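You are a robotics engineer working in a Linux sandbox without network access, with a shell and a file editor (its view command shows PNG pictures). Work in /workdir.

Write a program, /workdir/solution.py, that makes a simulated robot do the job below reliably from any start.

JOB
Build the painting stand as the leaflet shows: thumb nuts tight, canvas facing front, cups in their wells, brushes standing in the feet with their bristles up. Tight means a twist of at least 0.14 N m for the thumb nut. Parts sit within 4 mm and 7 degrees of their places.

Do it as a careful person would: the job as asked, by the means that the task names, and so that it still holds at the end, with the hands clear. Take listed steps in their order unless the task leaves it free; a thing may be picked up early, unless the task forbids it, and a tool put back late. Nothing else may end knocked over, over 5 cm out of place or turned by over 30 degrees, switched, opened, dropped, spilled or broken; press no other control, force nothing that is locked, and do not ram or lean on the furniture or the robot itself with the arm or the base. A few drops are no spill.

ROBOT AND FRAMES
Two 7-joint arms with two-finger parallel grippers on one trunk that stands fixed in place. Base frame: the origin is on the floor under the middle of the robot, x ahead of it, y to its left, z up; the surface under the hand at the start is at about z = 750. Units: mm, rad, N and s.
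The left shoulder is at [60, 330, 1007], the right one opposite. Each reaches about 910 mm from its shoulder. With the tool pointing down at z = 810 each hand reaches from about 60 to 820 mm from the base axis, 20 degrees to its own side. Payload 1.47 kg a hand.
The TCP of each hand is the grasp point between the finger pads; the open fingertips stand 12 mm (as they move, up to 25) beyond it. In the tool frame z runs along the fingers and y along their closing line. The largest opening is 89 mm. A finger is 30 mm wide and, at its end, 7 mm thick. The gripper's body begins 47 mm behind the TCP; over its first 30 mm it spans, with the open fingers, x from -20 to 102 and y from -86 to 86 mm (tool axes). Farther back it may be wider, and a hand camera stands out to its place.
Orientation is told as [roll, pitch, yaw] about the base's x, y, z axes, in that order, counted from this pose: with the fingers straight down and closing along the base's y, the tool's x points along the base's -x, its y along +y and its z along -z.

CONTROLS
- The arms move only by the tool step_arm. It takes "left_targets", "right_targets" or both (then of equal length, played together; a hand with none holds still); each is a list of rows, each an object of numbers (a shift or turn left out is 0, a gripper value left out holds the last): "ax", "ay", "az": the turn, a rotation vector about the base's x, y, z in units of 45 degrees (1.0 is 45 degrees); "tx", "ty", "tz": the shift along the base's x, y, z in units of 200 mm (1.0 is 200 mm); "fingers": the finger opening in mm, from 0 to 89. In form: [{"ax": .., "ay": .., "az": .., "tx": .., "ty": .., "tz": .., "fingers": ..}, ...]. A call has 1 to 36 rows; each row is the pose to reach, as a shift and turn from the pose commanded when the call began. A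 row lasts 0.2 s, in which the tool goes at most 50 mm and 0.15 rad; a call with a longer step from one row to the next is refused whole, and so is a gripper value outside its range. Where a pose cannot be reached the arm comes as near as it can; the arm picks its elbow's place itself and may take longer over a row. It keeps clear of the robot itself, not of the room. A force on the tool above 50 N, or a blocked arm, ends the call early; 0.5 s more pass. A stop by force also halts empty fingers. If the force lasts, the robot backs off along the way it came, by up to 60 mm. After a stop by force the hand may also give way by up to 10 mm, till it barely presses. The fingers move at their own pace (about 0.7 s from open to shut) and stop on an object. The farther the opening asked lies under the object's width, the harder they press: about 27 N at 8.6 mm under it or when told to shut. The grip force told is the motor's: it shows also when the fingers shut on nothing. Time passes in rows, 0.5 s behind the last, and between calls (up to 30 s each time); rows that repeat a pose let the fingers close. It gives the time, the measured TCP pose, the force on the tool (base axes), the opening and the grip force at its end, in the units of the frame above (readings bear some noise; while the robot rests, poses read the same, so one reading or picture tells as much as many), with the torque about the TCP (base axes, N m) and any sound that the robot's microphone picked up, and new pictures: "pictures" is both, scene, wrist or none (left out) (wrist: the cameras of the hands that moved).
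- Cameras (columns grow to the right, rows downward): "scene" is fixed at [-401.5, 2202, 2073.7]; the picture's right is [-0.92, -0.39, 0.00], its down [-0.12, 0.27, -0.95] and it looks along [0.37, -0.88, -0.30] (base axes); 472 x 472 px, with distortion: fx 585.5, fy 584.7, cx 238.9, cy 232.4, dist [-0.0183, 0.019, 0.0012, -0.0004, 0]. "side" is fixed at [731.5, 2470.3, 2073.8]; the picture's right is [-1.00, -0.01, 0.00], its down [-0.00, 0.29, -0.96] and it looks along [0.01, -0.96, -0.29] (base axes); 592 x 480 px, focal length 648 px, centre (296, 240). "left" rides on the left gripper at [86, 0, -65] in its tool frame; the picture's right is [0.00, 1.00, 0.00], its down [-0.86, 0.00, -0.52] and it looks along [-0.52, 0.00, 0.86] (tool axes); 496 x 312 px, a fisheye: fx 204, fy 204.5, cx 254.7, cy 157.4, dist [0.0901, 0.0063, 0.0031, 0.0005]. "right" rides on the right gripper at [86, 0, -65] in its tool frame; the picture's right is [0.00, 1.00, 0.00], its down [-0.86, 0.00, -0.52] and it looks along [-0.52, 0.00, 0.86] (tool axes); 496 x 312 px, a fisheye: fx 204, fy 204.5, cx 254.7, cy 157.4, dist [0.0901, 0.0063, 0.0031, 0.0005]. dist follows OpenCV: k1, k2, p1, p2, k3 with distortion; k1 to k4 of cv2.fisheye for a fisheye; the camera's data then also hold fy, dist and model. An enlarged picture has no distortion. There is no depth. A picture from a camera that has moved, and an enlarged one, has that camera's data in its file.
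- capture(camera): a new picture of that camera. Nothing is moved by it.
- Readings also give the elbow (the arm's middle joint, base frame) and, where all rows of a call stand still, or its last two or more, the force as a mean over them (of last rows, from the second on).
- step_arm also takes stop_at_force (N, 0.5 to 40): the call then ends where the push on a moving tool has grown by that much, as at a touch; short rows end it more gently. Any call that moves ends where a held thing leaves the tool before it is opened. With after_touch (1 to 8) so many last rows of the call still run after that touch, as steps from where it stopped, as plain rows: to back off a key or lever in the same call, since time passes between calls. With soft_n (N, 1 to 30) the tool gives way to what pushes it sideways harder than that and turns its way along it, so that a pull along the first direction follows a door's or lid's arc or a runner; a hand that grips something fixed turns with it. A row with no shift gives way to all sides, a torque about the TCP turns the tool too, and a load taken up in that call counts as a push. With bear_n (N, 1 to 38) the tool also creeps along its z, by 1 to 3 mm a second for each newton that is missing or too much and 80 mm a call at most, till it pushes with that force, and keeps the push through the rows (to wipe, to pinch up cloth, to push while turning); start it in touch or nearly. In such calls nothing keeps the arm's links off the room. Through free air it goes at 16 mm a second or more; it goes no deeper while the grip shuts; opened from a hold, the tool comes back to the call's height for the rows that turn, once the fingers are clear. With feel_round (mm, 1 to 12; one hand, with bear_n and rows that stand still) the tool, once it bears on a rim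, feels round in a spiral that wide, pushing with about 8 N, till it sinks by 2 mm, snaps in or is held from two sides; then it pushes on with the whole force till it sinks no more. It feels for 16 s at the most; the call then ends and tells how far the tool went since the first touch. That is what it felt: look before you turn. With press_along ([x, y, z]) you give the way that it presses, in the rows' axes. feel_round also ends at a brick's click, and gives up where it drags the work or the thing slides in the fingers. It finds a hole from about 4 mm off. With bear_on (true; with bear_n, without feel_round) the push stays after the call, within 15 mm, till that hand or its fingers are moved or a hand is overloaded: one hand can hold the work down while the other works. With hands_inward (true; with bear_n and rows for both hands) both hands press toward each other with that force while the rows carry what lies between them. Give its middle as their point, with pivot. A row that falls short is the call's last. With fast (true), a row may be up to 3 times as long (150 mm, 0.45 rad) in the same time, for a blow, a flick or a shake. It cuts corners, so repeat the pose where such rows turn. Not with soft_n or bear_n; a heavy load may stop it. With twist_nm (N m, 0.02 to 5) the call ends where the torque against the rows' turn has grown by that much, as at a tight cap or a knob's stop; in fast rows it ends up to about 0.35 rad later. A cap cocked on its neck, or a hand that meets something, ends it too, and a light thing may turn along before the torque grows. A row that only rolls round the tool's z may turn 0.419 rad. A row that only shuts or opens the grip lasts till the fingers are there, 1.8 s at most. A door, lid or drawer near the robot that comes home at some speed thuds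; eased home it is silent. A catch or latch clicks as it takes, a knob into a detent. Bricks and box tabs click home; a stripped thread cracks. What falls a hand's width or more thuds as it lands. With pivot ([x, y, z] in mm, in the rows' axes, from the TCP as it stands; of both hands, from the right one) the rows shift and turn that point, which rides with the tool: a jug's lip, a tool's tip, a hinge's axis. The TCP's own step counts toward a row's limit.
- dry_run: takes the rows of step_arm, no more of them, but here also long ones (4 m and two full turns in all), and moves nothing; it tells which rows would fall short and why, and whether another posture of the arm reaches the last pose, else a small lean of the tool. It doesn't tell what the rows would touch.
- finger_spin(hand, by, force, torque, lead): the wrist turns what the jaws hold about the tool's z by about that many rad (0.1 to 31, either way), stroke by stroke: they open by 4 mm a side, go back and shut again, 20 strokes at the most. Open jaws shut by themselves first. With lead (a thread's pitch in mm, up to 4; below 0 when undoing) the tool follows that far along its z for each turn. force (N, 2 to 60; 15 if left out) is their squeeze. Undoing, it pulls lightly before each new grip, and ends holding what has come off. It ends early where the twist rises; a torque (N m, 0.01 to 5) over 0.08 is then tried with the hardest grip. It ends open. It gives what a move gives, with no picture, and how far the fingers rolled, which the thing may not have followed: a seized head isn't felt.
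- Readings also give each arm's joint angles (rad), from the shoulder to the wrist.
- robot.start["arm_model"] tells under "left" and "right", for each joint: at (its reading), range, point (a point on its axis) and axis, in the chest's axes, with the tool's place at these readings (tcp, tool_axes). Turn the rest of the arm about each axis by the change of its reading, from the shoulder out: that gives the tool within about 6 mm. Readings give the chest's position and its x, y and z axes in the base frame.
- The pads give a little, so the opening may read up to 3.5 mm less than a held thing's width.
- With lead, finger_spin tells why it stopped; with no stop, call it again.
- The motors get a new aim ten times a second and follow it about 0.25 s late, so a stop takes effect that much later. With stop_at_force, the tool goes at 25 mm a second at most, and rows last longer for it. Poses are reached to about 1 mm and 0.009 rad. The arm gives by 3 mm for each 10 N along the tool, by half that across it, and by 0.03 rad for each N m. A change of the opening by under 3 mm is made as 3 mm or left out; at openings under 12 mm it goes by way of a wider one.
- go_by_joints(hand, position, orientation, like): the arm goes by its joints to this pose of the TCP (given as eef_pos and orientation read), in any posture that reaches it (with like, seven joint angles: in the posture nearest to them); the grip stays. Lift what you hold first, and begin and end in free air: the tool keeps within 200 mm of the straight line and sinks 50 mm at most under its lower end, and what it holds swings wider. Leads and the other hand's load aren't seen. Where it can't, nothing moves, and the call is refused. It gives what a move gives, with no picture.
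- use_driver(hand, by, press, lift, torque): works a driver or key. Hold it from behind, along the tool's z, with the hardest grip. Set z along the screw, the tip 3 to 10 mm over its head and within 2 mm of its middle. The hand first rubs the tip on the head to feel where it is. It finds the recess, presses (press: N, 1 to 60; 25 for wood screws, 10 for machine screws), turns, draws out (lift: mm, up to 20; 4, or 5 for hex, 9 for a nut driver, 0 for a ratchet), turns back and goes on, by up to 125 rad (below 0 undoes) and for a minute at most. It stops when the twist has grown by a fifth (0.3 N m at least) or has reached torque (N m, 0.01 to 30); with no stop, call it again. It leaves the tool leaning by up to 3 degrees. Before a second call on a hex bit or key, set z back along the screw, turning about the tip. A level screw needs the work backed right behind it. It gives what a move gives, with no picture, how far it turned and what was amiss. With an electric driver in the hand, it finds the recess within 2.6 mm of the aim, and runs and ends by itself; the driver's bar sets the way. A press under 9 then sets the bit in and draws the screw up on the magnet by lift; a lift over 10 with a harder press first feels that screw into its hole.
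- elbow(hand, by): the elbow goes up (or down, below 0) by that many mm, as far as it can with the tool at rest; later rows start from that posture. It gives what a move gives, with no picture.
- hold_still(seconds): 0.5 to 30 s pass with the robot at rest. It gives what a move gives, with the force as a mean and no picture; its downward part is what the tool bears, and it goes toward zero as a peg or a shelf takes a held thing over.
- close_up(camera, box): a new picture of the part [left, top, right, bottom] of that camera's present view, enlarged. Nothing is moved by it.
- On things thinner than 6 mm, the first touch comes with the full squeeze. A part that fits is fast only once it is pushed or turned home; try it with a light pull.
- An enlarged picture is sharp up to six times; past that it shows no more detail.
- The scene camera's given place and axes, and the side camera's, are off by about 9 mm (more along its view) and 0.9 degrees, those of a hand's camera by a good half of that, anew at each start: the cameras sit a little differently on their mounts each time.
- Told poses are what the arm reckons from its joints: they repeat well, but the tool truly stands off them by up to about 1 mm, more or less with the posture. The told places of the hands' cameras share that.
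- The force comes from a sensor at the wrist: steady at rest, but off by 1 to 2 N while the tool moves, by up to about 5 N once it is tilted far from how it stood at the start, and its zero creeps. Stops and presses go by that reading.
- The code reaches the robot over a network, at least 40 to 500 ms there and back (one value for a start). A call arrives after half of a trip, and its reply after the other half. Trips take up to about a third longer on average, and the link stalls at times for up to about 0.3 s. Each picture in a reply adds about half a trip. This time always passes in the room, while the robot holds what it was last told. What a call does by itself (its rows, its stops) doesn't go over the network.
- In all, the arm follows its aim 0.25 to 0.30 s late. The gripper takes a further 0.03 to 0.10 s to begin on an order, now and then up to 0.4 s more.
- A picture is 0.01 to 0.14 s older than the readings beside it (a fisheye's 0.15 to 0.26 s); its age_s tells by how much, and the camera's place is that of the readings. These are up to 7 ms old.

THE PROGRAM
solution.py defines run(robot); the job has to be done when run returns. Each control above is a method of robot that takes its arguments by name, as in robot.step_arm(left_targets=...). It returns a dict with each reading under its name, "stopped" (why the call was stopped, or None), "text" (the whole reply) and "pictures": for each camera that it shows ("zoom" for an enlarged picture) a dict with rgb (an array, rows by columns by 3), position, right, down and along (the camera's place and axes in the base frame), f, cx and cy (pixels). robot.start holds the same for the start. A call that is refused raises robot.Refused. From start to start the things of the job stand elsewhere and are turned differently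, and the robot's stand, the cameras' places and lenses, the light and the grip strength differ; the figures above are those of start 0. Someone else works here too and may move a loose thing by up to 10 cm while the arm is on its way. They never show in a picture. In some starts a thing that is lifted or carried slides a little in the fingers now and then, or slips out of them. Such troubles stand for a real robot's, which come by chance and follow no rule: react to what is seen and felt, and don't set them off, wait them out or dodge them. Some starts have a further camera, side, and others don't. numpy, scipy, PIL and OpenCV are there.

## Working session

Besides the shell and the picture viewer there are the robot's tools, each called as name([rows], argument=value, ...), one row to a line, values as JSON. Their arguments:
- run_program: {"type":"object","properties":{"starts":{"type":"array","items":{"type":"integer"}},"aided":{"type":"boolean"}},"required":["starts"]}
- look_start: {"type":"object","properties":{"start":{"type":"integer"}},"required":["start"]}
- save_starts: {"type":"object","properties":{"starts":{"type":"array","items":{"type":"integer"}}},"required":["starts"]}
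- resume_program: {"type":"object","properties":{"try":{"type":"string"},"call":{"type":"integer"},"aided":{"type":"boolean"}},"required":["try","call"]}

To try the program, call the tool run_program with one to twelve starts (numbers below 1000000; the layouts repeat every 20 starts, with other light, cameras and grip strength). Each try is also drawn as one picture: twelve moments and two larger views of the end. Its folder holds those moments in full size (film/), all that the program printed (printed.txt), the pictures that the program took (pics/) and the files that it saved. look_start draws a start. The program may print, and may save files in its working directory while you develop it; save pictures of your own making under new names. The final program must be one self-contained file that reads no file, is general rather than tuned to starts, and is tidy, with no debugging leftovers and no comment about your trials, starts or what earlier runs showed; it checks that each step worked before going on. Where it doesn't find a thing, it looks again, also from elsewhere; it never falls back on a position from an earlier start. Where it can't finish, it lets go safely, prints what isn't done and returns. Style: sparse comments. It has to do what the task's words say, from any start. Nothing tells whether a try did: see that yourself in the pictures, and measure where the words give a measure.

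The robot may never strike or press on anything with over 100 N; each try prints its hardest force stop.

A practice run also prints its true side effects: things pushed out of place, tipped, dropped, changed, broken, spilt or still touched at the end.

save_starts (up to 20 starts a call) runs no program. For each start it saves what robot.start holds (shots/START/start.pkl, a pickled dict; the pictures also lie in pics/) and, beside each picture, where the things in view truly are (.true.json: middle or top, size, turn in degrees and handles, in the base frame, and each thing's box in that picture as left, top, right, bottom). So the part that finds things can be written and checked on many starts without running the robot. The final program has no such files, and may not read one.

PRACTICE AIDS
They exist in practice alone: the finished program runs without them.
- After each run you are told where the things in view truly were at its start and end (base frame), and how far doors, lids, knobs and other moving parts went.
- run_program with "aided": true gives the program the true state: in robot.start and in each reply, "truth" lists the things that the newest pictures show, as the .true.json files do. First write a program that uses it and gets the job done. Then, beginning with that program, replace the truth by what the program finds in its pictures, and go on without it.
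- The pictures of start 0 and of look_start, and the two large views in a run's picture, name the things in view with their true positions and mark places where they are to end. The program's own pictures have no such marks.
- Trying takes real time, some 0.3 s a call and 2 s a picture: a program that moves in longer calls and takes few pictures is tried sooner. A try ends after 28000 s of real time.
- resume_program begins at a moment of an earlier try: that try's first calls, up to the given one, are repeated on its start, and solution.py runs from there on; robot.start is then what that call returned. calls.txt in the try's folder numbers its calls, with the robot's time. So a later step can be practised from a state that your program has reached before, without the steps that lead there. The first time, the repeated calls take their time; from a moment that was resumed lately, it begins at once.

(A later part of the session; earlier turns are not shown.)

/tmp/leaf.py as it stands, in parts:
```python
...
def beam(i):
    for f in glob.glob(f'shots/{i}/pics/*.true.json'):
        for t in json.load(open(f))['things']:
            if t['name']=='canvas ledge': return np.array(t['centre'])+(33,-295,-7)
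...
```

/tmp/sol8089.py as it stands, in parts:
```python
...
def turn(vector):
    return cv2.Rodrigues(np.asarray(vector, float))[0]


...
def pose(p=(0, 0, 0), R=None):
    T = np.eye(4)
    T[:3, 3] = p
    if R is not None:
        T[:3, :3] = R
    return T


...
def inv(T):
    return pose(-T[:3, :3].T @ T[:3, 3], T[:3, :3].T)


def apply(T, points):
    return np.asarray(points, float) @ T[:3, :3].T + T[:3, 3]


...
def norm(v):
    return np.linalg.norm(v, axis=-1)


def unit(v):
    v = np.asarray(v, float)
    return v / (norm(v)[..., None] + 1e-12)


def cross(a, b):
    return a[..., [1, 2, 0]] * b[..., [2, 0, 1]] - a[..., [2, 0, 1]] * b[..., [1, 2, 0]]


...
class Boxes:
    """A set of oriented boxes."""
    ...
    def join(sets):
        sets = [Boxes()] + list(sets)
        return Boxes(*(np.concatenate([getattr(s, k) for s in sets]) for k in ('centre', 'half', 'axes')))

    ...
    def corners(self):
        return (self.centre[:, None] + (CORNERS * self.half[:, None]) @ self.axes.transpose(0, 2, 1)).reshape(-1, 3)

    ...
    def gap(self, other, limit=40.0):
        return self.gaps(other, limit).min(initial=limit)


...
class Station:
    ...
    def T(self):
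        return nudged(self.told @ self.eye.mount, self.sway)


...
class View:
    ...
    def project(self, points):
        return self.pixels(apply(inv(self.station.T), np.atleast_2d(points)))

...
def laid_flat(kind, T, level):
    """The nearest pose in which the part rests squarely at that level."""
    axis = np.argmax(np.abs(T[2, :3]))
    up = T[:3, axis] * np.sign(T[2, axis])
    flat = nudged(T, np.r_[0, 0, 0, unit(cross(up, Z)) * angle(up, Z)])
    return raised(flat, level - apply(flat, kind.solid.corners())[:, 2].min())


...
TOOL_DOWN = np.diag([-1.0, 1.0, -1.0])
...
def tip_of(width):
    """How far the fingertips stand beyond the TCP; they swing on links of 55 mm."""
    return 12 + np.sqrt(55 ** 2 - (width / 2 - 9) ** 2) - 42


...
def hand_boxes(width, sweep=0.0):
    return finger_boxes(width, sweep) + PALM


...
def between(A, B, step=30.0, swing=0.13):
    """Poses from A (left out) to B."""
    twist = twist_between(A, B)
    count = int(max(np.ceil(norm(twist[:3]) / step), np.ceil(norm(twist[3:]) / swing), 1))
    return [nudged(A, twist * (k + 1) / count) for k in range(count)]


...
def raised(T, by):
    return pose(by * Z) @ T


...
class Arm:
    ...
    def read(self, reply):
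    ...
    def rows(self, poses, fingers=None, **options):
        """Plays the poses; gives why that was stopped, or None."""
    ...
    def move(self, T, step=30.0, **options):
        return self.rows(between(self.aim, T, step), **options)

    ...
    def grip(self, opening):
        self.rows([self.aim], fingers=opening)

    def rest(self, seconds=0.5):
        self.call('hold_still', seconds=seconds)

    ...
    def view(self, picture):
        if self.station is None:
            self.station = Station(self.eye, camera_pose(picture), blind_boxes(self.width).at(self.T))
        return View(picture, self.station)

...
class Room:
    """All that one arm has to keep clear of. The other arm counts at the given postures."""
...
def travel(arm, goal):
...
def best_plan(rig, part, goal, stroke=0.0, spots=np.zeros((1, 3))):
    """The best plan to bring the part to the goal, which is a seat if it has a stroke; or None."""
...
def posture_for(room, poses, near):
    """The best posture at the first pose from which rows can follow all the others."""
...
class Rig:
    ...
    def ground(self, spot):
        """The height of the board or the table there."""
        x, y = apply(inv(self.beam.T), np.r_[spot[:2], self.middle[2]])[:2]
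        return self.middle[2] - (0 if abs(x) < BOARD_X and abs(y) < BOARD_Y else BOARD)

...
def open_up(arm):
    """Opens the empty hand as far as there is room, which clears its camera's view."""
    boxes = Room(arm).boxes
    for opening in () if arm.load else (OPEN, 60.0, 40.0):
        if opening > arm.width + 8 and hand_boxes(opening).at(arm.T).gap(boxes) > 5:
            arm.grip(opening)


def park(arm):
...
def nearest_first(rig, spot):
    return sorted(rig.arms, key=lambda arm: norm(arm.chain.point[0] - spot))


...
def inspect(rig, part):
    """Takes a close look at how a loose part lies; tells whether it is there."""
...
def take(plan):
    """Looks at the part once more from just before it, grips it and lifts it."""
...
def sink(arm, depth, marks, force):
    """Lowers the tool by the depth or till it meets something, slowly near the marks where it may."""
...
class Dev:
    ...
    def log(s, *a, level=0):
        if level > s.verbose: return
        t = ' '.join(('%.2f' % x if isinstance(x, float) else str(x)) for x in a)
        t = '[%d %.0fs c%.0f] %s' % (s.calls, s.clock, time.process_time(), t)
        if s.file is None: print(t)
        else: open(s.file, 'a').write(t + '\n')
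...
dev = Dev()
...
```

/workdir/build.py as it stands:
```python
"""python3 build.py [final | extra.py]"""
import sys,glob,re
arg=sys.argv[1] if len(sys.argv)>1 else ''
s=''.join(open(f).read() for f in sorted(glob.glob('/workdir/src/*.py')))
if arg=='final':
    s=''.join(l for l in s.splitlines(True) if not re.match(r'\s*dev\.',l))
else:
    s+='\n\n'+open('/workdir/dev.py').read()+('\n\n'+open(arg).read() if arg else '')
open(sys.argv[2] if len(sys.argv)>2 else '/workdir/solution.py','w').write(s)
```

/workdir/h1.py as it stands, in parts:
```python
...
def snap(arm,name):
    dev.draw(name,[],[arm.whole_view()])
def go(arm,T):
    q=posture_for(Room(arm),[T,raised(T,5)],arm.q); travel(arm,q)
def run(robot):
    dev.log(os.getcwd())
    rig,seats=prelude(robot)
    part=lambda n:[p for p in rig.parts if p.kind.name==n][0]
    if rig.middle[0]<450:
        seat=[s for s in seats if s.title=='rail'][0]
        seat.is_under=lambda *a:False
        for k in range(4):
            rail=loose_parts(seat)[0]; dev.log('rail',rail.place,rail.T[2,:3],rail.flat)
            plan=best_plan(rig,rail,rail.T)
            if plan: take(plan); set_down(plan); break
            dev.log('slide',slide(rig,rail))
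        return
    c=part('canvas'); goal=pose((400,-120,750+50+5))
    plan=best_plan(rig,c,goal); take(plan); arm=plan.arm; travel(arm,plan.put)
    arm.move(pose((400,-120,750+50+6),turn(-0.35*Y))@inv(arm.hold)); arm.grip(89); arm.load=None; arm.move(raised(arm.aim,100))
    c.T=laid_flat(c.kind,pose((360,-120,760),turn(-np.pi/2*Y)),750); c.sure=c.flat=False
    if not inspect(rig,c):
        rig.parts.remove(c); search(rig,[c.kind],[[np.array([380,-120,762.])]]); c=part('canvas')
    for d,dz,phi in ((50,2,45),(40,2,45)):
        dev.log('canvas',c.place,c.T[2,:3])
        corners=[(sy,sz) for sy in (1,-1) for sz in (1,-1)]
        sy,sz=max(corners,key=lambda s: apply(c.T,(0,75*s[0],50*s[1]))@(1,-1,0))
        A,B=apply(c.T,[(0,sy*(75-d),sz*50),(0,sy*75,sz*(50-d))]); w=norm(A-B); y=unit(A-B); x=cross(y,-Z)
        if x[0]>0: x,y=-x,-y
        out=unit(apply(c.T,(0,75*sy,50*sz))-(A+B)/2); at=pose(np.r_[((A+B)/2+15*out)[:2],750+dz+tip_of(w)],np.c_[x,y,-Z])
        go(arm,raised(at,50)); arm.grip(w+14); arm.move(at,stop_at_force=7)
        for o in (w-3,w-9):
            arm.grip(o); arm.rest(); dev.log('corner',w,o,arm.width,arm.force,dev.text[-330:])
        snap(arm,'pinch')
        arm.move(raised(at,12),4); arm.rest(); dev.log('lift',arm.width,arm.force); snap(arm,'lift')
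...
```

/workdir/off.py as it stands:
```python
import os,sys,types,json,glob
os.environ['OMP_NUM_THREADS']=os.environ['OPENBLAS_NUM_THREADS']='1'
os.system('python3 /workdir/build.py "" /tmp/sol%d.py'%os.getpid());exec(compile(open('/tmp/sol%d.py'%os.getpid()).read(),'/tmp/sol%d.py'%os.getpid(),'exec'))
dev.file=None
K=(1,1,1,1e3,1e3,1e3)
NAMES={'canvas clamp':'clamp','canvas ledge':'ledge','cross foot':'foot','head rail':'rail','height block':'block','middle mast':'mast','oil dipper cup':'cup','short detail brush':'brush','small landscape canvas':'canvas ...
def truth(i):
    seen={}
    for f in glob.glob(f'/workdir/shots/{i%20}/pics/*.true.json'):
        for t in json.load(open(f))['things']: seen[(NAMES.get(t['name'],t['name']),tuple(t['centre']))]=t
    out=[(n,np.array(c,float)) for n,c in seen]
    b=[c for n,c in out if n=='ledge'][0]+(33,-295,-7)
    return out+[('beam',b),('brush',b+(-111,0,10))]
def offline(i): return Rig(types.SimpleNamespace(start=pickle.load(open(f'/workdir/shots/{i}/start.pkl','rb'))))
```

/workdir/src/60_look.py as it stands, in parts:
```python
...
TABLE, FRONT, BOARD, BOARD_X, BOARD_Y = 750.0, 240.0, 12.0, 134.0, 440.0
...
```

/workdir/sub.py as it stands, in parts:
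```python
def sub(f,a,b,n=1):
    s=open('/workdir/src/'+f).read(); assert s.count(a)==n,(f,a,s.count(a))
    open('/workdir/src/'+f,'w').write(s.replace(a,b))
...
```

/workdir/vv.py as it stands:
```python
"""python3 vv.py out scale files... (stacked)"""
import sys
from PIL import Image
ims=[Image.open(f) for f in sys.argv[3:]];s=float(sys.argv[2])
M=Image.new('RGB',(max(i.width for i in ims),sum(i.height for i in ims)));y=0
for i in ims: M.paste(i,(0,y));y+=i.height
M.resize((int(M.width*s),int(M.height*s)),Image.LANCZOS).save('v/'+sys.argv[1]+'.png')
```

View /workdir/v/a.png

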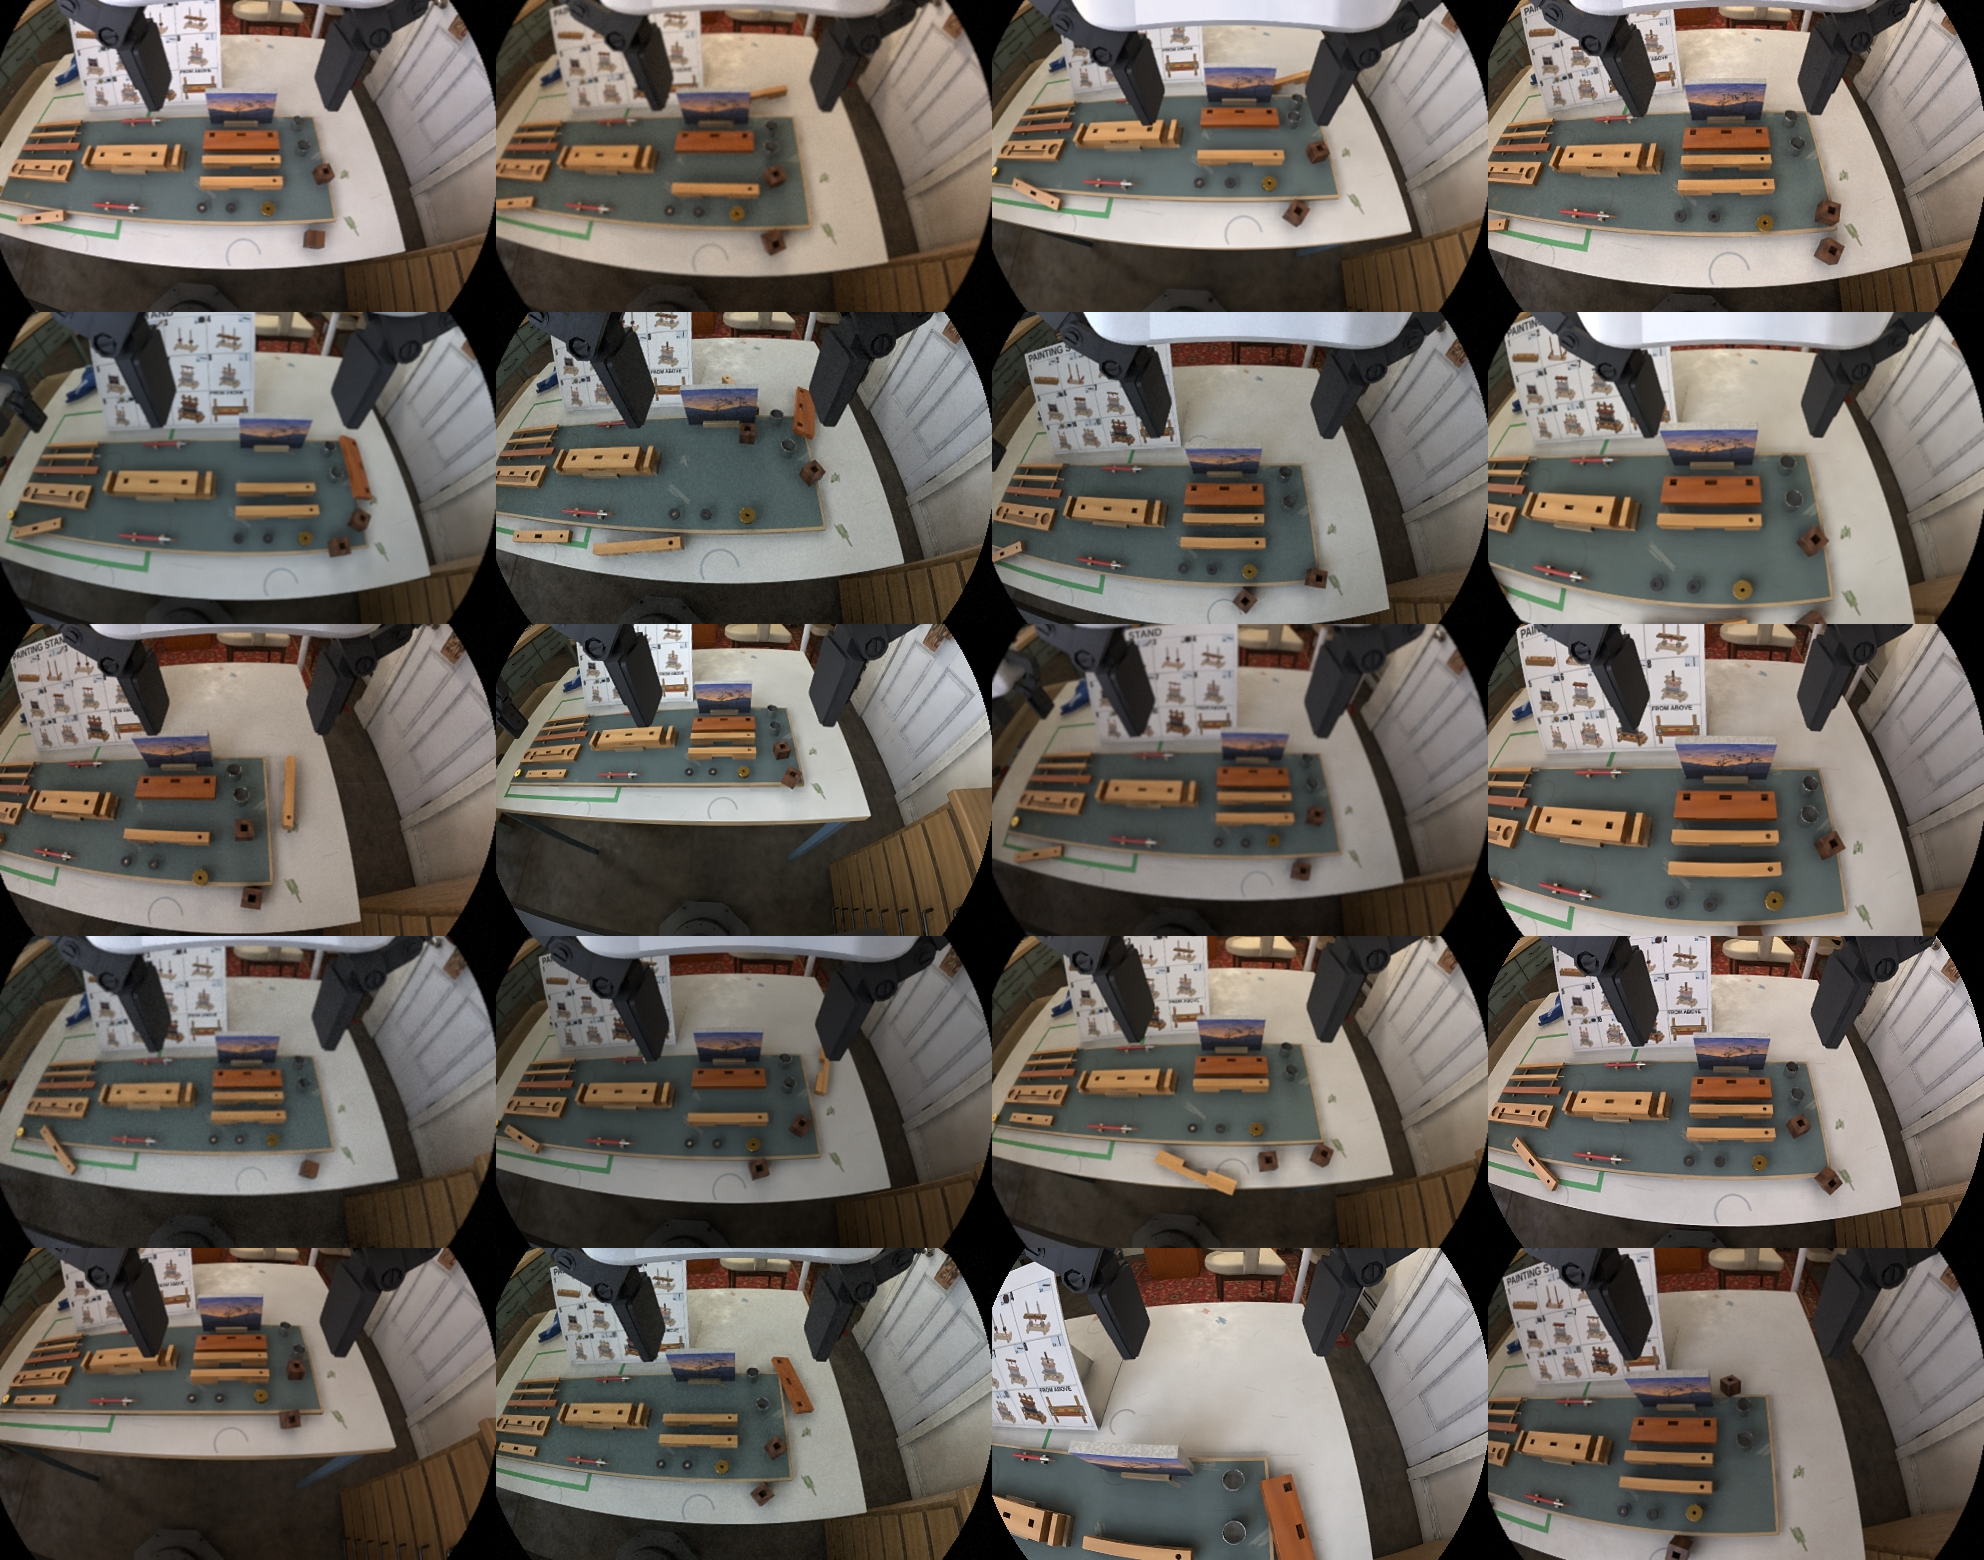

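```bash
cd /workdir && grep -n "FRONT" src/*.py; cat > t_p.py <<'E'
exec(open('off.py').read())
ims=[]
for i in (9,16,3,14):
    rig=offline(i);b=[c for n,c in truth(i) if n=='beam'][0]
    x,y=np.meshgrid(np.arange(500,-330,-2.),np.arange(750,-750,-2.),indexing='ij')
    P=np.c_[x.ravel()+b[0],y.ravel()+b[1],np.full(x.size,750.)];out=0
    for arm in rig.arms:
        v=arm.view(arm.lens);uv=v.project(P).reshape(*x.shape,2).astype(np.float32)
        im=cv2.remap(v.rgb,uv,None,cv2.INTER_LINEAR);out=np.where((y*arm.side>0)[...,None],im,out)
    out=out.astype(np.uint8)
    for gx in (-200,-250,400):out[np.abs(x-gx)<1]=(255,0,0)
    for gy in (-600,-550,550,600):out[np.abs(y-gy)<1]=(255,0,0)
    ims.append(out)
Image.fromarray(np.vstack([np.hstack(ims[:2]),np.hstack(ims[2:])])).save('v/a.png')
E
python3 t_p.py
```

```text
src/60_look.py:43:TABLE, FRONT, BOARD, BOARD_X, BOARD_Y = 750.0, 240.0, 12.0, 134.0, 440.0
src/75_shift.py:185:        costs.append(np.inf if blocked or ends[:, 0].min() < min(corners[:, 0].min(), FRONT)
```

View /workdir/v/a.png

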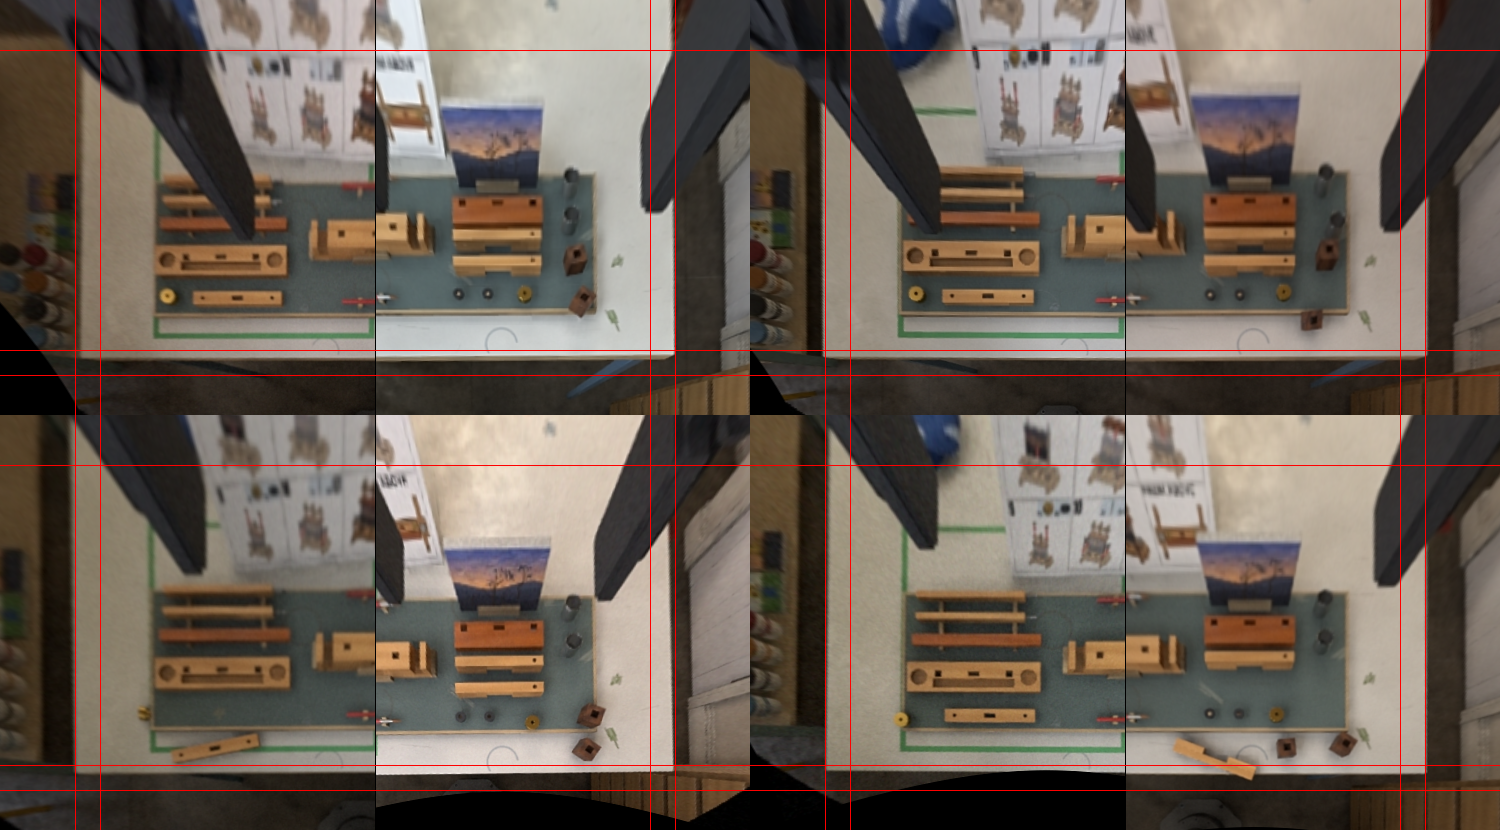

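```bash
cd /workdir && cat > /tmp/e.py <<'E'
from sub import *
sub('60_look.py','TABLE, FRONT, BOARD, BOARD_X, BOARD_Y = 750.0, 240.0, 12.0, 134.0, 440.0','TABLE, TABLE_X, BOARD, BOARD_X, BOARD_Y = 750.0, 215.0, 12.0, 134.0, 440.0')
sub('75_shift.py','min(corners[:, 0].min(), FRONT)','min(corners[:, 0].min(), rig.middle[0] - TABLE_X + 15)')
s=open('h1.py').read()
s=s.replace("if rig.middle[0]<450:","if 0:")
s=s.replace("goal=pose((400,-120,750+50+5))","bx,by=rig.middle[:2]+(170,-340); goal=pose((bx,by,750+50+5))")
s=s.replace("pose((400,-120,750+50+6),turn(-0.35*Y))","pose((bx+15,by,750+50+6),turn(0.35*Y))")
s=s.replace("pose((360,-120,760),turn(-np.pi/2*Y))","pose((bx+60,by,760),turn(np.pi/2*Y))").replace("np.array([380,-120,762.])","np.array([bx+50,by,762.])")
s=s.replace("@(1,-1,0))","@(-1,-1,0))")
open('h1.py','w').write(s)
E
PYTHONPATH=. python3 /tmp/e.py; python3 build.py h1.py; grep -h "^\[. .*beam" runs/01[78]_start*/log.txt -H | cut -c1-80 | awk '{print $1,$6,$7}' | tr '\n' ';'
```

```text
runs/017_start1/log.txt:[4 [526.0, -29.0,;runs/017_start12/log.txt:[4 [519.0, -29.0,;runs/017_start13/log.txt:[4 [529.0, 17.0,;runs/017_start14/log.txt:[4 [527.0, -33.0,;runs/017_start15/log.txt:[4 [522.0, 77.0,;runs/017_start16/log.txt:[4 [626.0, -30.0,;runs/017_start17/log.txt:[4 [527.0, -74.0,;runs/017_start19/log.txt:[4 [481.0, -77.0,;runs/017_start2/log.txt:[4 [569.0, 23.0,;runs/017_start4/log.txt:[4 [473.0, -81.0,;runs/017_start5/log.txt:[4 [527.0, -87.0,;runs/017_start7/log.txt:[4 [469.0, -32.0,;runs/018_start12/log.txt:[4 [519.0, -29.0,;runs/018_start15/log.txt:[4 [522.0, 77.0,;runs/018_start19/log.txt:[4 [480.0, -77.0,;runs/018_start20/log.txt:[4 [529.0, 19.0,;runs/018_start23/log.txt:[4 [526.0, 73.0,;runs/018_start26/log.txt:[4 [426.0, 9.0,;runs/018_start28/log.txt:[4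 [524.0, -85.0,;runs/018_start29/log.txt:[4 [628.0, 110.0,;runs/018_start30/log.txt:[4 [520.0, -83.0,;runs/018_start31/log.txt:[4 [427.0, 58.0,;runs/018_start38/log.txt:[4 [426.0, 24.0,;runs/018_start5/log.txt:[4 [528.0, -87.0,;
```

run_program(starts=[6,11])

```text
start 6: the program crashed; ended at 180 s after 122 calls; force stops 0; side effects: none; picture: runs/021_start6/film.png
truly, at the start (base frame, mm): upright post middle [542.0, 309.0, 775.0], turned -86.0 degrees; canvas ledge middle [392.0, 315.0, 769.0], turned -90.0 degrees; canvas clamp middle [474.0, -230.0, 769.0], turned -90.0 degrees; head rail middle [283.0, 342.0, 766.0], turned 112.0 degrees; oil dipper cup middle [520.0, -365.0, 776.0], turned -90.0 degrees; middle mast middle [461.0, 310.0, 773.0], turned 0.0 degrees; cross foot middle [417.0, -230.0, 775.0], turned 0.0 degrees; height block middle [264.0, -271.0, 765.0], turned 49.0 degrees; short detail brush middle [538.0, 20.0, 772.0], turned 180.0 degrees; thick washer middle [320.0, -155.0, 771.0], turned -90.0 degrees; cross foot middle [369.0, -230.0, 775.0], turned 0.0 degrees; upright post middle [502.0, 309.0, 775.0], turned -86.0 degrees; height block middle [297.0, -405.0, 777.0], turned 74.0 degrees; thick washer middle [320.0, -210.0, 771.0], turned -90.0 degrees; small landscape canvas middle [538.0, -230.0, 812.0], turned -90.0 degrees; oil dipper cup middle [450.0, -365.0, 776.0], turned -90.0 degrees
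truly, at the end (base frame, mm): upright post middle [542.0, 309.0, 775.0], turned -77.0 degrees; canvas ledge middle [392.0, 315.0, 769.0], turned -90.0 degrees; canvas clamp middle [474.0, -230.0, 769.0], turned -90.0 degrees; head rail middle [283.0, 342.0, 766.0], turned 112.0 degrees; oil dipper cup middle [520.0, -365.0, 776.0], turned -90.0 degrees; middle mast middle [461.0, 310.0, 773.0], turned 0.0 degrees; cross foot middle [417.0, -230.0, 775.0], turned 0.0 degrees; height block middle [264.0, -271.0, 765.0], turned 49.0 degrees; short detail brush middle [538.0, 20.0, 772.0], turned 180.0 degrees; thick washer middle [320.0, -155.0, 771.0], turned -90.0 degrees; cross foot middle [369.0, -230.0, 775.0], turned 0.0 degrees; upright post middle [502.0, 309.0, 775.0], turned -77.0 degrees; height block middle [297.0, -405.0, 777.0], turned 74.0 degrees; thick washer middle [320.0, -210.0, 771.0], turned -90.0 degrees; small landscape canvas middle [581.0, -318.0, 800.0], turned -89.0 degrees; oil dipper cup middle [450.0, -365.0, 776.0], turned -90.0 degrees
Traceback (most recent call last):
  File "solution.py", line 2770, in run
    rig.parts.remove(c); search(rig,[c.kind],[[np.array([bx+50,by,762.])]]); c=part('canvas')
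                                                                               ~~~~^^^^^^^^^^
  File "solution.py", line 2755, in <lambda>
    part=lambda n:[p for p in rig.parts if p.kind.name==n][0]
                  ~~~~~~~~~~~~~~~~~~~~~~~~~~~~~~~~~~~~~~~~^^^
IndexError: list index out of range

start 11: the program crashed; ended at 184 s after 118 calls; force stops 0; side effects: none; picture: runs/021_start11/film.png
truly, at the start (base frame, mm): upright post middle [542.0, 359.0, 775.0], turned -89.0 degrees; canvas ledge middle [392.0, 365.0, 769.0], turned -90.0 degrees; canvas clamp middle [474.0, -180.0, 769.0], turned -90.0 degrees; head rail middle [268.0, 344.0, 763.0], turned 103.0 degrees; oil dipper cup middle [507.0, -327.0, 776.0], turned -56.0 degrees; middle mast middle [461.0, 360.0, 773.0], turned 0.0 degrees; cross foot middle [417.0, -180.0, 775.0], turned 0.0 degrees; height block middle [400.0, -345.0, 777.0], turned 21.0 degrees; short detail brush middle [538.0, 70.0, 772.0], turned 180.0 degrees; thick washer middle [320.0, -105.0, 771.0], turned -90.0 degrees; cross foot middle [369.0, -180.0, 775.0], turned 0.0 degrees; upright post middle [502.0, 359.0, 775.0], turned -89.0 degrees; height block middle [270.0, -214.0, 770.0], turned 91.0 degrees; thick washer middle [320.0, -160.0, 771.0], turned -90.0 degrees; small landscape canvas middle [538.0, -180.0, 812.0], turned -90.0 degrees; oil dipper cup middle [450.0, -315.0, 776.0], turned -90.0 degrees
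truly, at the end (base frame, mm): upright post middle [542.0, 359.0, 775.0], turned -79.0 degrees; canvas ledge middle [392.0, 365.0, 769.0], turned -90.0 degrees; canvas clamp middle [474.0, -180.0, 769.0], turned -90.0 degrees; head rail middle [268.0, 344.0, 763.0], turned 103.0 degrees; oil dipper cup middle [507.0, -327.0, 776.0], turned -56.0 degrees; middle mast middle [461.0, 360.0, 773.0], turned 0.0 degrees; cross foot middle [417.0, -180.0, 775.0], turned 0.0 degrees; height block middle [400.0, -345.0, 777.0], turned 21.0 degrees; short detail brush middle [538.0, 70.0, 772.0], turned 180.0 degrees; thick washer middle [320.0, -105.0, 771.0], turned -90.0 degrees; cross foot middle [369.0, -180.0, 775.0], turned 0.0 degrees; upright post middle [502.0, 359.0, 775.0], turned -79.0 degrees; height block middle [270.0, -214.0, 770.0], turned 91.0 degrees; thick washer middle [320.0, -160.0, 771.0], turned -90.0 degrees; small landscape canvas middle [647.0, -265.0, 758.0], turned -90.0 degrees; oil dipper cup middle [450.0, -315.0, 776.0], turned -90.0 degrees
Traceback (most recent call last):
  File "solution.py", line 2778, in run
    go(arm,raised(at,50)); arm.grip(w+14); arm.move(at,stop_at_force=7)
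    ~~^^^^^^^^^^^^^^^^^^^
  File "solution.py", line 2751, in go
    q=posture_for(Room(arm),[T,raised(T,5)],arm.q); travel(arm,q)
                                                    ~~~~~~^^^^^^^
  File "solution.py", line 1304, in travel
    path = route(arm, goal, room, 20) or route(arm, goal, room, 8)
           ~~~~~^^^^^^^^^^^^^^^^^^^^^
  File "solution.py", line 1248, in route
    ends = np.array([arm.q, goal])
ValueError: setting an array element with a sequence. The requested array has an inhomogeneous shape after 1 dimensions. The detected shape was (2,) + inhomogeneous part.
```

```bash
cd /workdir && cat > /tmp/e.py <<'E'
s=open('h1.py').read()
s=s.replace("pose((bx+15,by,750+50+6),turn(0.35*Y))","pose((bx-5,by,750+50+2),turn(0.55*Y))").replace("(bx+60,by,760)","(bx+35,by,760)").replace("(170,-340)","(190,-370)")
a=s.index("        corners=[(sy");b=s.index("arm.grip(w+14)")
s=s[:a]+'''        opts=[]
        for sy,sz,s in itertools.product((1,-1),repeat=3):
            A,B=apply(c.T,[(0,sy*(75-d),sz*50),(0,sy*75,sz*(50-d))]); w=norm(A-B); y=s*unit(A-B); x=cross(y,-Z)
            out=unit(apply(c.T,(0,75*sy,50*sz))-(A+B)/2); at=pose(np.r_[((A+B)/2+15*out)[:2],750+dz+tip_of(w)],np.c_[x,y,-Z])
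            q=posture_for(Room(arm),[raised(at,50),at],arm.q); gap=hand_boxes(w+14).at(raised(at,20)).gap(Room(arm,[c]).things); dev.log(sy,sz,s,at[:3,3],q is not None,gap)
            if q is not None and gap>5: opts.append((at[1,3]-at[0,3],q,at))
        _,q,at=min(opts,key=lambda o:o[0])
        travel(arm,q); '''+s[b:]
open('h1.py','w').write(s)
E
python3 /tmp/e.py; python3 build.py h1.py; tail -4 runs/021_start11/log.txt | cut -c1-200; tail -4 runs/021_start6/log.txt | cut -c1-200
```

```text
[100 155s c37] gripped 12.90 [ 0.5 -0.7  0.2] [ 0.07  0.02 -0.05]
[101 156s c37] lifted 12.90 [ 0.1 -0.3  0. ] [ 0.1   0.   -0.03]
[118 184s c38] inspect canvas [-6.61  4.75 -0.41  0.    0.    2.55] 0.85 0.63 True
[118 184s c38] canvas [ 648.06 -265.36  757.59] [-1.  0. -0.]
[97 146s c38] down None [-0.39 -0.17 -0.37 -1.6   2.82 -5.38] [ 0.7  0.5 -0.4]
[98 148s c38] gripped 12.80 [ 0.8  0.6 -0.1] [-0.06  0.05 -0.08]
[99 149s c38] lifted 12.80 [ 0.6  0.6 -1.2] [-0.11  0.06 -0.07]
[114 175s c39] inspect canvas [ -6.81   0.84   2.46 -44.42 864.15  -1.08] 0.06 inf False
```

run_program(starts=[6,11])

```text
start 6: the program crashed; ended at 173 s after 114 calls; force stops 0; side effects: none; picture: runs/022_start6/film.png
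truly, at the start (base frame, mm): upright post middle [542.0, 309.0, 775.0], turned -86.0 degrees; canvas ledge middle [392.0, 315.0, 769.0], turned -90.0 degrees; canvas clamp middle [474.0, -230.0, 769.0], turned -90.0 degrees; head rail middle [283.0, 342.0, 766.0], turned 112.0 degrees; oil dipper cup middle [520.0, -365.0, 776.0], turned -90.0 degrees; middle mast middle [461.0, 310.0, 773.0], turned 0.0 degrees; cross foot middle [417.0, -230.0, 775.0], turned 0.0 degrees; height block middle [264.0, -271.0, 765.0], turned 49.0 degrees; short detail brush middle [538.0, 20.0, 772.0], turned 180.0 degrees; thick washer middle [320.0, -155.0, 771.0], turned -90.0 degrees; cross foot middle [369.0, -230.0, 775.0], turned 0.0 degrees; upright post middle [502.0, 309.0, 775.0], turned -86.0 degrees; height block middle [297.0, -405.0, 777.0], turned 74.0 degrees; thick washer middle [320.0, -210.0, 771.0], turned -90.0 degrees; small landscape canvas middle [538.0, -230.0, 812.0], turned -90.0 degrees; oil dipper cup middle [450.0, -365.0, 776.0], turned -90.0 degrees
truly, at the end (base frame, mm): upright post middle [542.0, 309.0, 775.0], turned -78.0 degrees; canvas ledge middle [392.0, 315.0, 769.0], turned -90.0 degrees; canvas clamp middle [474.0, -230.0, 769.0], turned -90.0 degrees; head rail middle [283.0, 342.0, 766.0], turned 112.0 degrees; oil dipper cup middle [520.0, -365.0, 776.0], turned -90.0 degrees; middle mast middle [461.0, 310.0, 773.0], turned 0.0 degrees; cross foot middle [417.0, -230.0, 775.0], turned 0.0 degrees; height block middle [264.0, -271.0, 765.0], turned 49.0 degrees; short detail brush middle [538.0, 20.0, 772.0], turned 180.0 degrees; thick washer middle [320.0, -155.0, 771.0], turned -90.0 degrees; cross foot middle [369.0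, -230.0, 775.0], turned 0.0 degrees; upright post middle [502.0, 309.0, 775.0], turned -78.0 degrees; height block middle [297.0, -405.0, 777.0], turned 74.0 degrees; thick washer middle [320.0, -210.0, 771.0], turned -90.0 degrees; small landscape canvas middle [652.0, -341.0, 758.0], turned -88.0 degrees; oil dipper cup middle [450.0, -365.0, 776.0], turned -90.0 degrees
Traceback (most recent call last):
  File "solution.py", line 2779, in run
    _,q,at=min(opts,key=lambda o:o[0])
           ~~~^^^^^^^^^^^^^^^^^^^^^^^^
ValueError: min() iterable argument is empty

start 11: the program crashed; ended at 183 s after 124 calls; force stops 0; side effects: none; picture: runs/022_start11/film.png
truly, at the start (base frame, mm): upright post middle [542.0, 359.0, 775.0], turned -89.0 degrees; canvas ledge middle [392.0, 365.0, 769.0], turned -90.0 degrees; canvas clamp middle [474.0, -180.0, 769.0], turned -90.0 degrees; head rail middle [268.0, 344.0, 763.0], turned 103.0 degrees; oil dipper cup middle [507.0, -327.0, 776.0], turned -56.0 degrees; middle mast middle [461.0, 360.0, 773.0], turned 0.0 degrees; cross foot middle [417.0, -180.0, 775.0], turned 0.0 degrees; height block middle [400.0, -345.0, 777.0], turned 21.0 degrees; short detail brush middle [538.0, 70.0, 772.0], turned 180.0 degrees; thick washer middle [320.0, -105.0, 771.0], turned -90.0 degrees; cross foot middle [369.0, -180.0, 775.0], turned 0.0 degrees; upright post middle [502.0, 359.0, 775.0], turned -89.0 degrees; height block middle [270.0, -214.0, 770.0], turned 91.0 degrees; thick washer middle [320.0, -160.0, 771.0], turned -90.0 degrees; small landscape canvas middle [538.0, -180.0, 812.0], turned -90.0 degrees; oil dipper cup middle [450.0, -315.0, 776.0], turned -90.0 degrees
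truly, at the end (base frame, mm): upright post middle [542.0, 359.0, 775.0], turned -80.0 degrees; canvas ledge middle [392.0, 365.0, 769.0], turned -90.0 degrees; canvas clamp middle [474.0, -180.0, 769.0], turned -90.0 degrees; head rail middle [268.0, 344.0, 763.0], turned 103.0 degrees; oil dipper cup middle [507.0, -327.0, 776.0], turned -56.0 degrees; middle mast middle [461.0, 360.0, 773.0], turned 0.0 degrees; cross foot middle [417.0, -180.0, 775.0], turned 0.0 degrees; height block middle [400.0, -345.0, 777.0], turned 21.0 degrees; short detail brush middle [538.0, 70.0, 772.0], turned 180.0 degrees; thick washer middle [320.0, -105.0, 771.0], turned -90.0 degrees; cross foot middle [369.0, -180.0, 775.0], turned 0.0 degrees; upright post middle [502.0, 359.0, 775.0], turned -80.0 degrees; height block middle [270.0, -214.0, 770.0], turned 91.0 degrees; thick washer middle [320.0, -160.0, 771.0], turned -90.0 degrees; small landscape canvas middle [596.0, -300.0, 800.0], turned -90.0 degrees; oil dipper cup middle [450.0, -315.0, 776.0], turned -90.0 degrees
Traceback (most recent call last):
  File "solution.py", line 2770, in run
    rig.parts.remove(c); search(rig,[c.kind],[[np.array([bx+50,by,762.])]]); c=part('canvas')
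                                                                               ~~~~^^^^^^^^^^
  File "solution.py", line 2755, in <lambda>
    part=lambda n:[p for p in rig.parts if p.kind.name==n][0]
                  ~~~~~~~~~~~~~~~~~~~~~~~~~~~~~~~~~~~~~~~~^^^
IndexError: list index out of range
```

```bash
cd /workdir && tail -12 runs/022_start6/log.txt | cut -c1-200;  tail -4 runs/022_start11/log.txt | cut -c1-200; python3 vv.py a 0.8 runs/022_start6/d011*_inspect.jpg runs/022_start11/d011*_inspect.jpg
```

```text
[98 146s c39] gripped 12.80 [ 0.9  0.8 -0.3] [-0.11  0.02 -0.07]
[99 148s c39] lifted 12.80 [ 0.9  0.5 -0.9] [-0.05  0.07 -0.14]
[114 172s c40] inspect canvas [ 3.45 10.14 -0.64  5.25  6.08 32.74] 0.73 0.54 False
[114 172s c40] canvas [ 651.89 -338.64  757.36] [-1.    0.01 -0.01]
[114 172s c40] 1 1 1 [ 685.49 -276.91  770.27] False 26.94
[114 172s c40] 1 1 -1 [ 685.49 -276.91  770.27] False 26.94
[114 172s c40] 1 -1 1 [ 614.32 -279.24  770.27] False 15.39
[114 172s c40] 1 -1 -1 [ 614.32 -279.24  770.27] False 15.39
[114 172s c40] -1 1 1 [ 689.46 -398.05  770.27] False 27.33
[114 172s c40] -1 1 -1 [ 689.46 -398.05  770.27] False 27.33
[114 172s c40] -1 -1 1 [ 618.28 -400.38  770.27] False 15.68
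[114 172s c40] -1 -1 -1 [ 618.28 -400.38  770.27] False 15.68
[99 151s c38] down None [-0.15 -0.14 -0.02 -1.64  1.41 -0.34] [ 0.7 -0.9  0.4]
[100 152s c38] gripped 12.90 [ 0.7 -0.7  0.3] [ 0.17  0.05 -0.09]
[101 153s c38] lifted 12.90 [ 0.8 -0.5 -0.6] [ 0.06  0.07 -0.11]
[116 177s c39] inspect canvas [  3.66   0.5  -14.99  24.86  17.66  -1.06] 0.14 inf False
```

View /workdir/v/a.png

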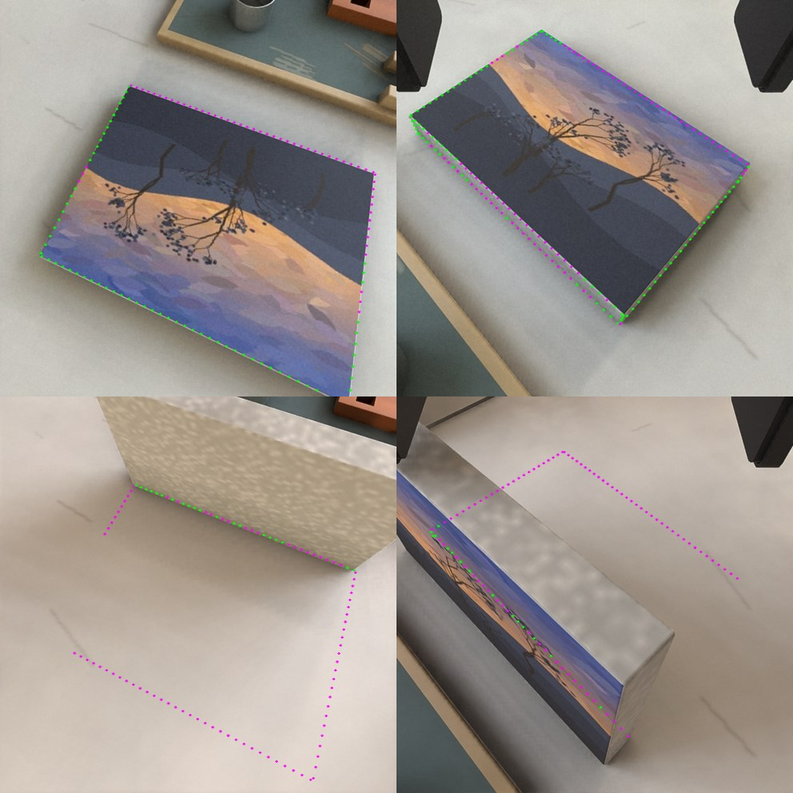

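```bash
cd /workdir && cat > /tmp/e.py <<'E'
s=open('h1.py').read()
a=s.index("    c=part('canvas'); bx")
s=s[:a]+'''    def corner(c,axes,d,level):
        arm=nearest_first(rig,c.place)[0]; park(arm.other); open_up(arm); opts=[]
        u,v=[c.kind.high*a for a in axes]
        for sy,sz,s in itertools.product((1,-1),repeat=3):
            A,B=apply(c.T,[sy*(u-d*unit(u))+sz*v,sy*u+sz*(v-d*unit(v))]); w=norm(A-B); y=s*unit((A-B)*(1,1,0)); x=cross(y,-Z)
            out=unit(apply(c.T,sy*u+sz*v)-(A+B)/2); at=pose(np.r_[((A+B)/2+15*out)[:2],level+2+tip_of(w)],np.c_[x,y,-Z])
            q=posture_for(Room(arm),[raised(at,50),at],arm.q); gap=hand_boxes(w+14).at(at).gap(Boxes.join([rig.props]+[p.boxes for p in rig.parts if p is not c])); dev.log(sy,sz,s,at[:3,3],q is not None,gap)
            if q is not None and gap>1: opts.append((-gap,q,at))
        if not opts: return
        _,q,at=min(opts,key=lambda o:o[0])
        travel(arm,q); arm.grip(w+14); arm.move(at,stop_at_force=7)
        for o in (w-3,w-9):
            arm.grip(o); arm.rest(); dev.log('corner',w,o,arm.width,arm.force,dev.text[-330:])
        snap(arm,'pinch')
        arm.move(raised(at,12),4); arm.rest(); dev.log('lift',arm.width,arm.force); snap(arm,'lift')
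        arm.move(raised(at,40),4); arm.rest(2); dev.log('lift',arm.width,arm.force); snap(arm,'lift')
        arm.move(raised(at,1),4,stop_at_force=4); arm.grip(w+20); arm.move(raised(at,60)); open_up(arm)
    corner(part('rail'),(X,Y),20,rig.ground(part('rail').place))
    c=part('canvas'); bx,by=rig.middle[:2]+(190,-370); goal=pose((bx,by,750+50+5))
    plan=best_plan(rig,c,goal); take(plan); arm=plan.arm; travel(arm,plan.put)
    arm.move(pose((bx-5,by,750+50+2),turn(0.55*Y))@inv(arm.hold)); arm.grip(89); arm.load=None; arm.move(pose((60,0,30))@arm.aim); arm.move(raised(arm.aim,100))
    c.T=laid_flat(c.kind,pose((bx+35,by,760),turn(np.pi/2*Y)),750); c.sure=c.flat=False
    if inspect(rig,c):
        corner(c,(Y,Z),45,750); inspect(rig,c)
    arm=rig.arms[1]; park(arm.other)
    arm.grip(0); T=pose(apply(rig.beam.T,(15,-40,32+tip_of(0)+20)),TOOL_DOWN); go(arm,raised(T,30)); arm.move(T); arm.rest(); zero=arm.force
    sink(arm,25,[20],2.5)
    for k in range(4):
        arm.rows(between(arm.aim,pose(5*Y)@arm.aim,1),bear_n=5,press_along=[0,0,-1]); dev.log('rub',arm.T[:3,3],arm.force-zero)
    arm.move(raised(arm.aim,60))
'''
open('h1.py','w').write(s)
E
python3 /tmp/e.py; python3 build.py h1.py
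```

```text
(no output)
```

run_program(starts=[7])

```text
start 7: the program crashed; ended at 155 s after 121 calls; force stops 0; side effects: none; picture: runs/023_start7/film.png
truly, at the start (base frame, mm): upright post middle [592.0, 259.0, 775.0], turned -93.0 degrees; canvas ledge middle [442.0, 265.0, 769.0], turned -90.0 degrees; canvas clamp middle [524.0, -280.0, 769.0], turned -90.0 degrees; head rail middle [315.0, 195.0, 763.0], turned -108.0 degrees; oil dipper cup middle [570.0, -415.0, 776.0], turned -90.0 degrees; middle mast middle [511.0, 260.0, 773.0], turned 0.0 degrees; cross foot middle [467.0, -280.0, 775.0], turned 0.0 degrees; height block middle [432.0, -439.0, 777.0], turned 36.0 degrees; short detail brush middle [588.0, -30.0, 772.0], turned 180.0 degrees; thick washer middle [370.0, -205.0, 771.0], turned -90.0 degrees; cross foot middle [305.0, -257.0, 763.0], turned -171.0 degrees; upright post middle [552.0, 259.0, 775.0], turned -93.0 degrees; height block middle [307.0, -430.0, 765.0], turned -60.0 degrees; thick washer middle [370.0, -260.0, 771.0], turned -90.0 degrees; small landscape canvas middle [588.0, -280.0, 812.0], turned -90.0 degrees; oil dipper cup middle [500.0, -415.0, 776.0], turned -90.0 degrees
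truly, at the end (base frame, mm): upright post middle [592.0, 259.0, 775.0], turned -92.0 degrees; canvas ledge middle [442.0, 265.0, 769.0], turned -90.0 degrees; canvas clamp middle [524.0, -280.0, 769.0], turned -90.0 degrees; head rail middle [312.0, 204.0, 763.0], turned -112.0 degrees; oil dipper cup middle [570.0, -415.0, 776.0], turned -90.0 degrees; middle mast middle [511.0, 260.0, 773.0], turned 0.0 degrees; cross foot middle [467.0, -280.0, 775.0], turned 0.0 degrees; height block middle [432.0, -439.0, 777.0], turned 36.0 degrees; short detail brush middle [588.0, -30.0, 772.0], turned 180.0 degrees; thick washer middle [370.0, -205.0, 771.0], turned -90.0 degrees; cross foot middle [305.0, -257.0, 763.0], turned -171.0 degrees; upright post middle [552.0, 259.0, 775.0], turned -92.0 degrees; height block middle [307.0, -430.0, 765.0], turned -60.0 degrees; thick washer middle [370.0, -260.0, 771.0], turned -90.0 degrees; small landscape canvas middle [588.0, -280.0, 812.0], turned -90.0 degrees; oil dipper cup middle [500.0, -415.0, 776.0], turned -90.0 degrees
Traceback (most recent call last):
  File "solution.py", line 2784, in run
    plan=best_plan(rig,c,goal); take(plan); arm=plan.arm; travel(arm,plan.put)
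                                ~~~~^^^^^^
  File "solution.py", line 1849, in take
    arm, part, rig = plan.arm, plan.part, plan.arm.rig
                     ^^^^^^^^
AttributeError: 'NoneType' object has no attribute 'arm'
```

```bash
cd /workdir && tail -22 runs/023_start7/log.txt | cut -c1-300; python3 vv.py a 0.8 runs/023_start7/d*_pinch.jpg runs/023_start7/d*_lift.jpg
```

```text
[100 127s c28] -1 -1 1 [351.59 272.48 776.55] False 28.47
[100 127s c28] -1 -1 -1 [351.59 272.48 776.55] False 28.47
[105 136s c28] corner 28.28 25.28 25.10 [ 0.5 -0.4  0.5] .17, -0.29]
right_ft_torque: [0.02, 0.04, 0.0]
right_width: 88.7
right_grip_force: 0.0
right_joint angles: [0.141, -0.813, -0.253, 2.318, -0.182, 1.618, 2.053]
right_elbow: [-114.0, -368.0, 1245.1]
chest position: [-0.2, -0.0, 1006.9]
chest axes: [[1.0, 0.0, 0.0], [0.0, 1.0, 0.0], [0.0, 0.0, 1.0]]
head pan, tilt: [-0.066, 1.093]
[107 138s c28] corner 28.28 19.28 18.90 [ 0.5 -0.1  0.1] .18, -0.26]
right_ft_torque: [0.02, 0.04, 0.0]
right_width: 88.7
right_grip_force: 0.1
right_joint angles: [0.141, -0.813, -0.253, 2.318, -0.182, 1.618, 2.053]
right_elbow: [-114.0, -368.0, 1245.1]
chest position: [-0.2, -0.0, 1006.9]
chest axes: [[1.0, 0.0, 0.0], [0.0, 1.0, 0.0], [0.0, 0.0, 1.0]]
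head pan, tilt: [-0.066, 1.093]
[111 142s c28] lift 18.90 [ 0.6 -0.3  0.1]
[115 147s c28] lift 18.90 [ 0.7 -0.1  0.1]
```

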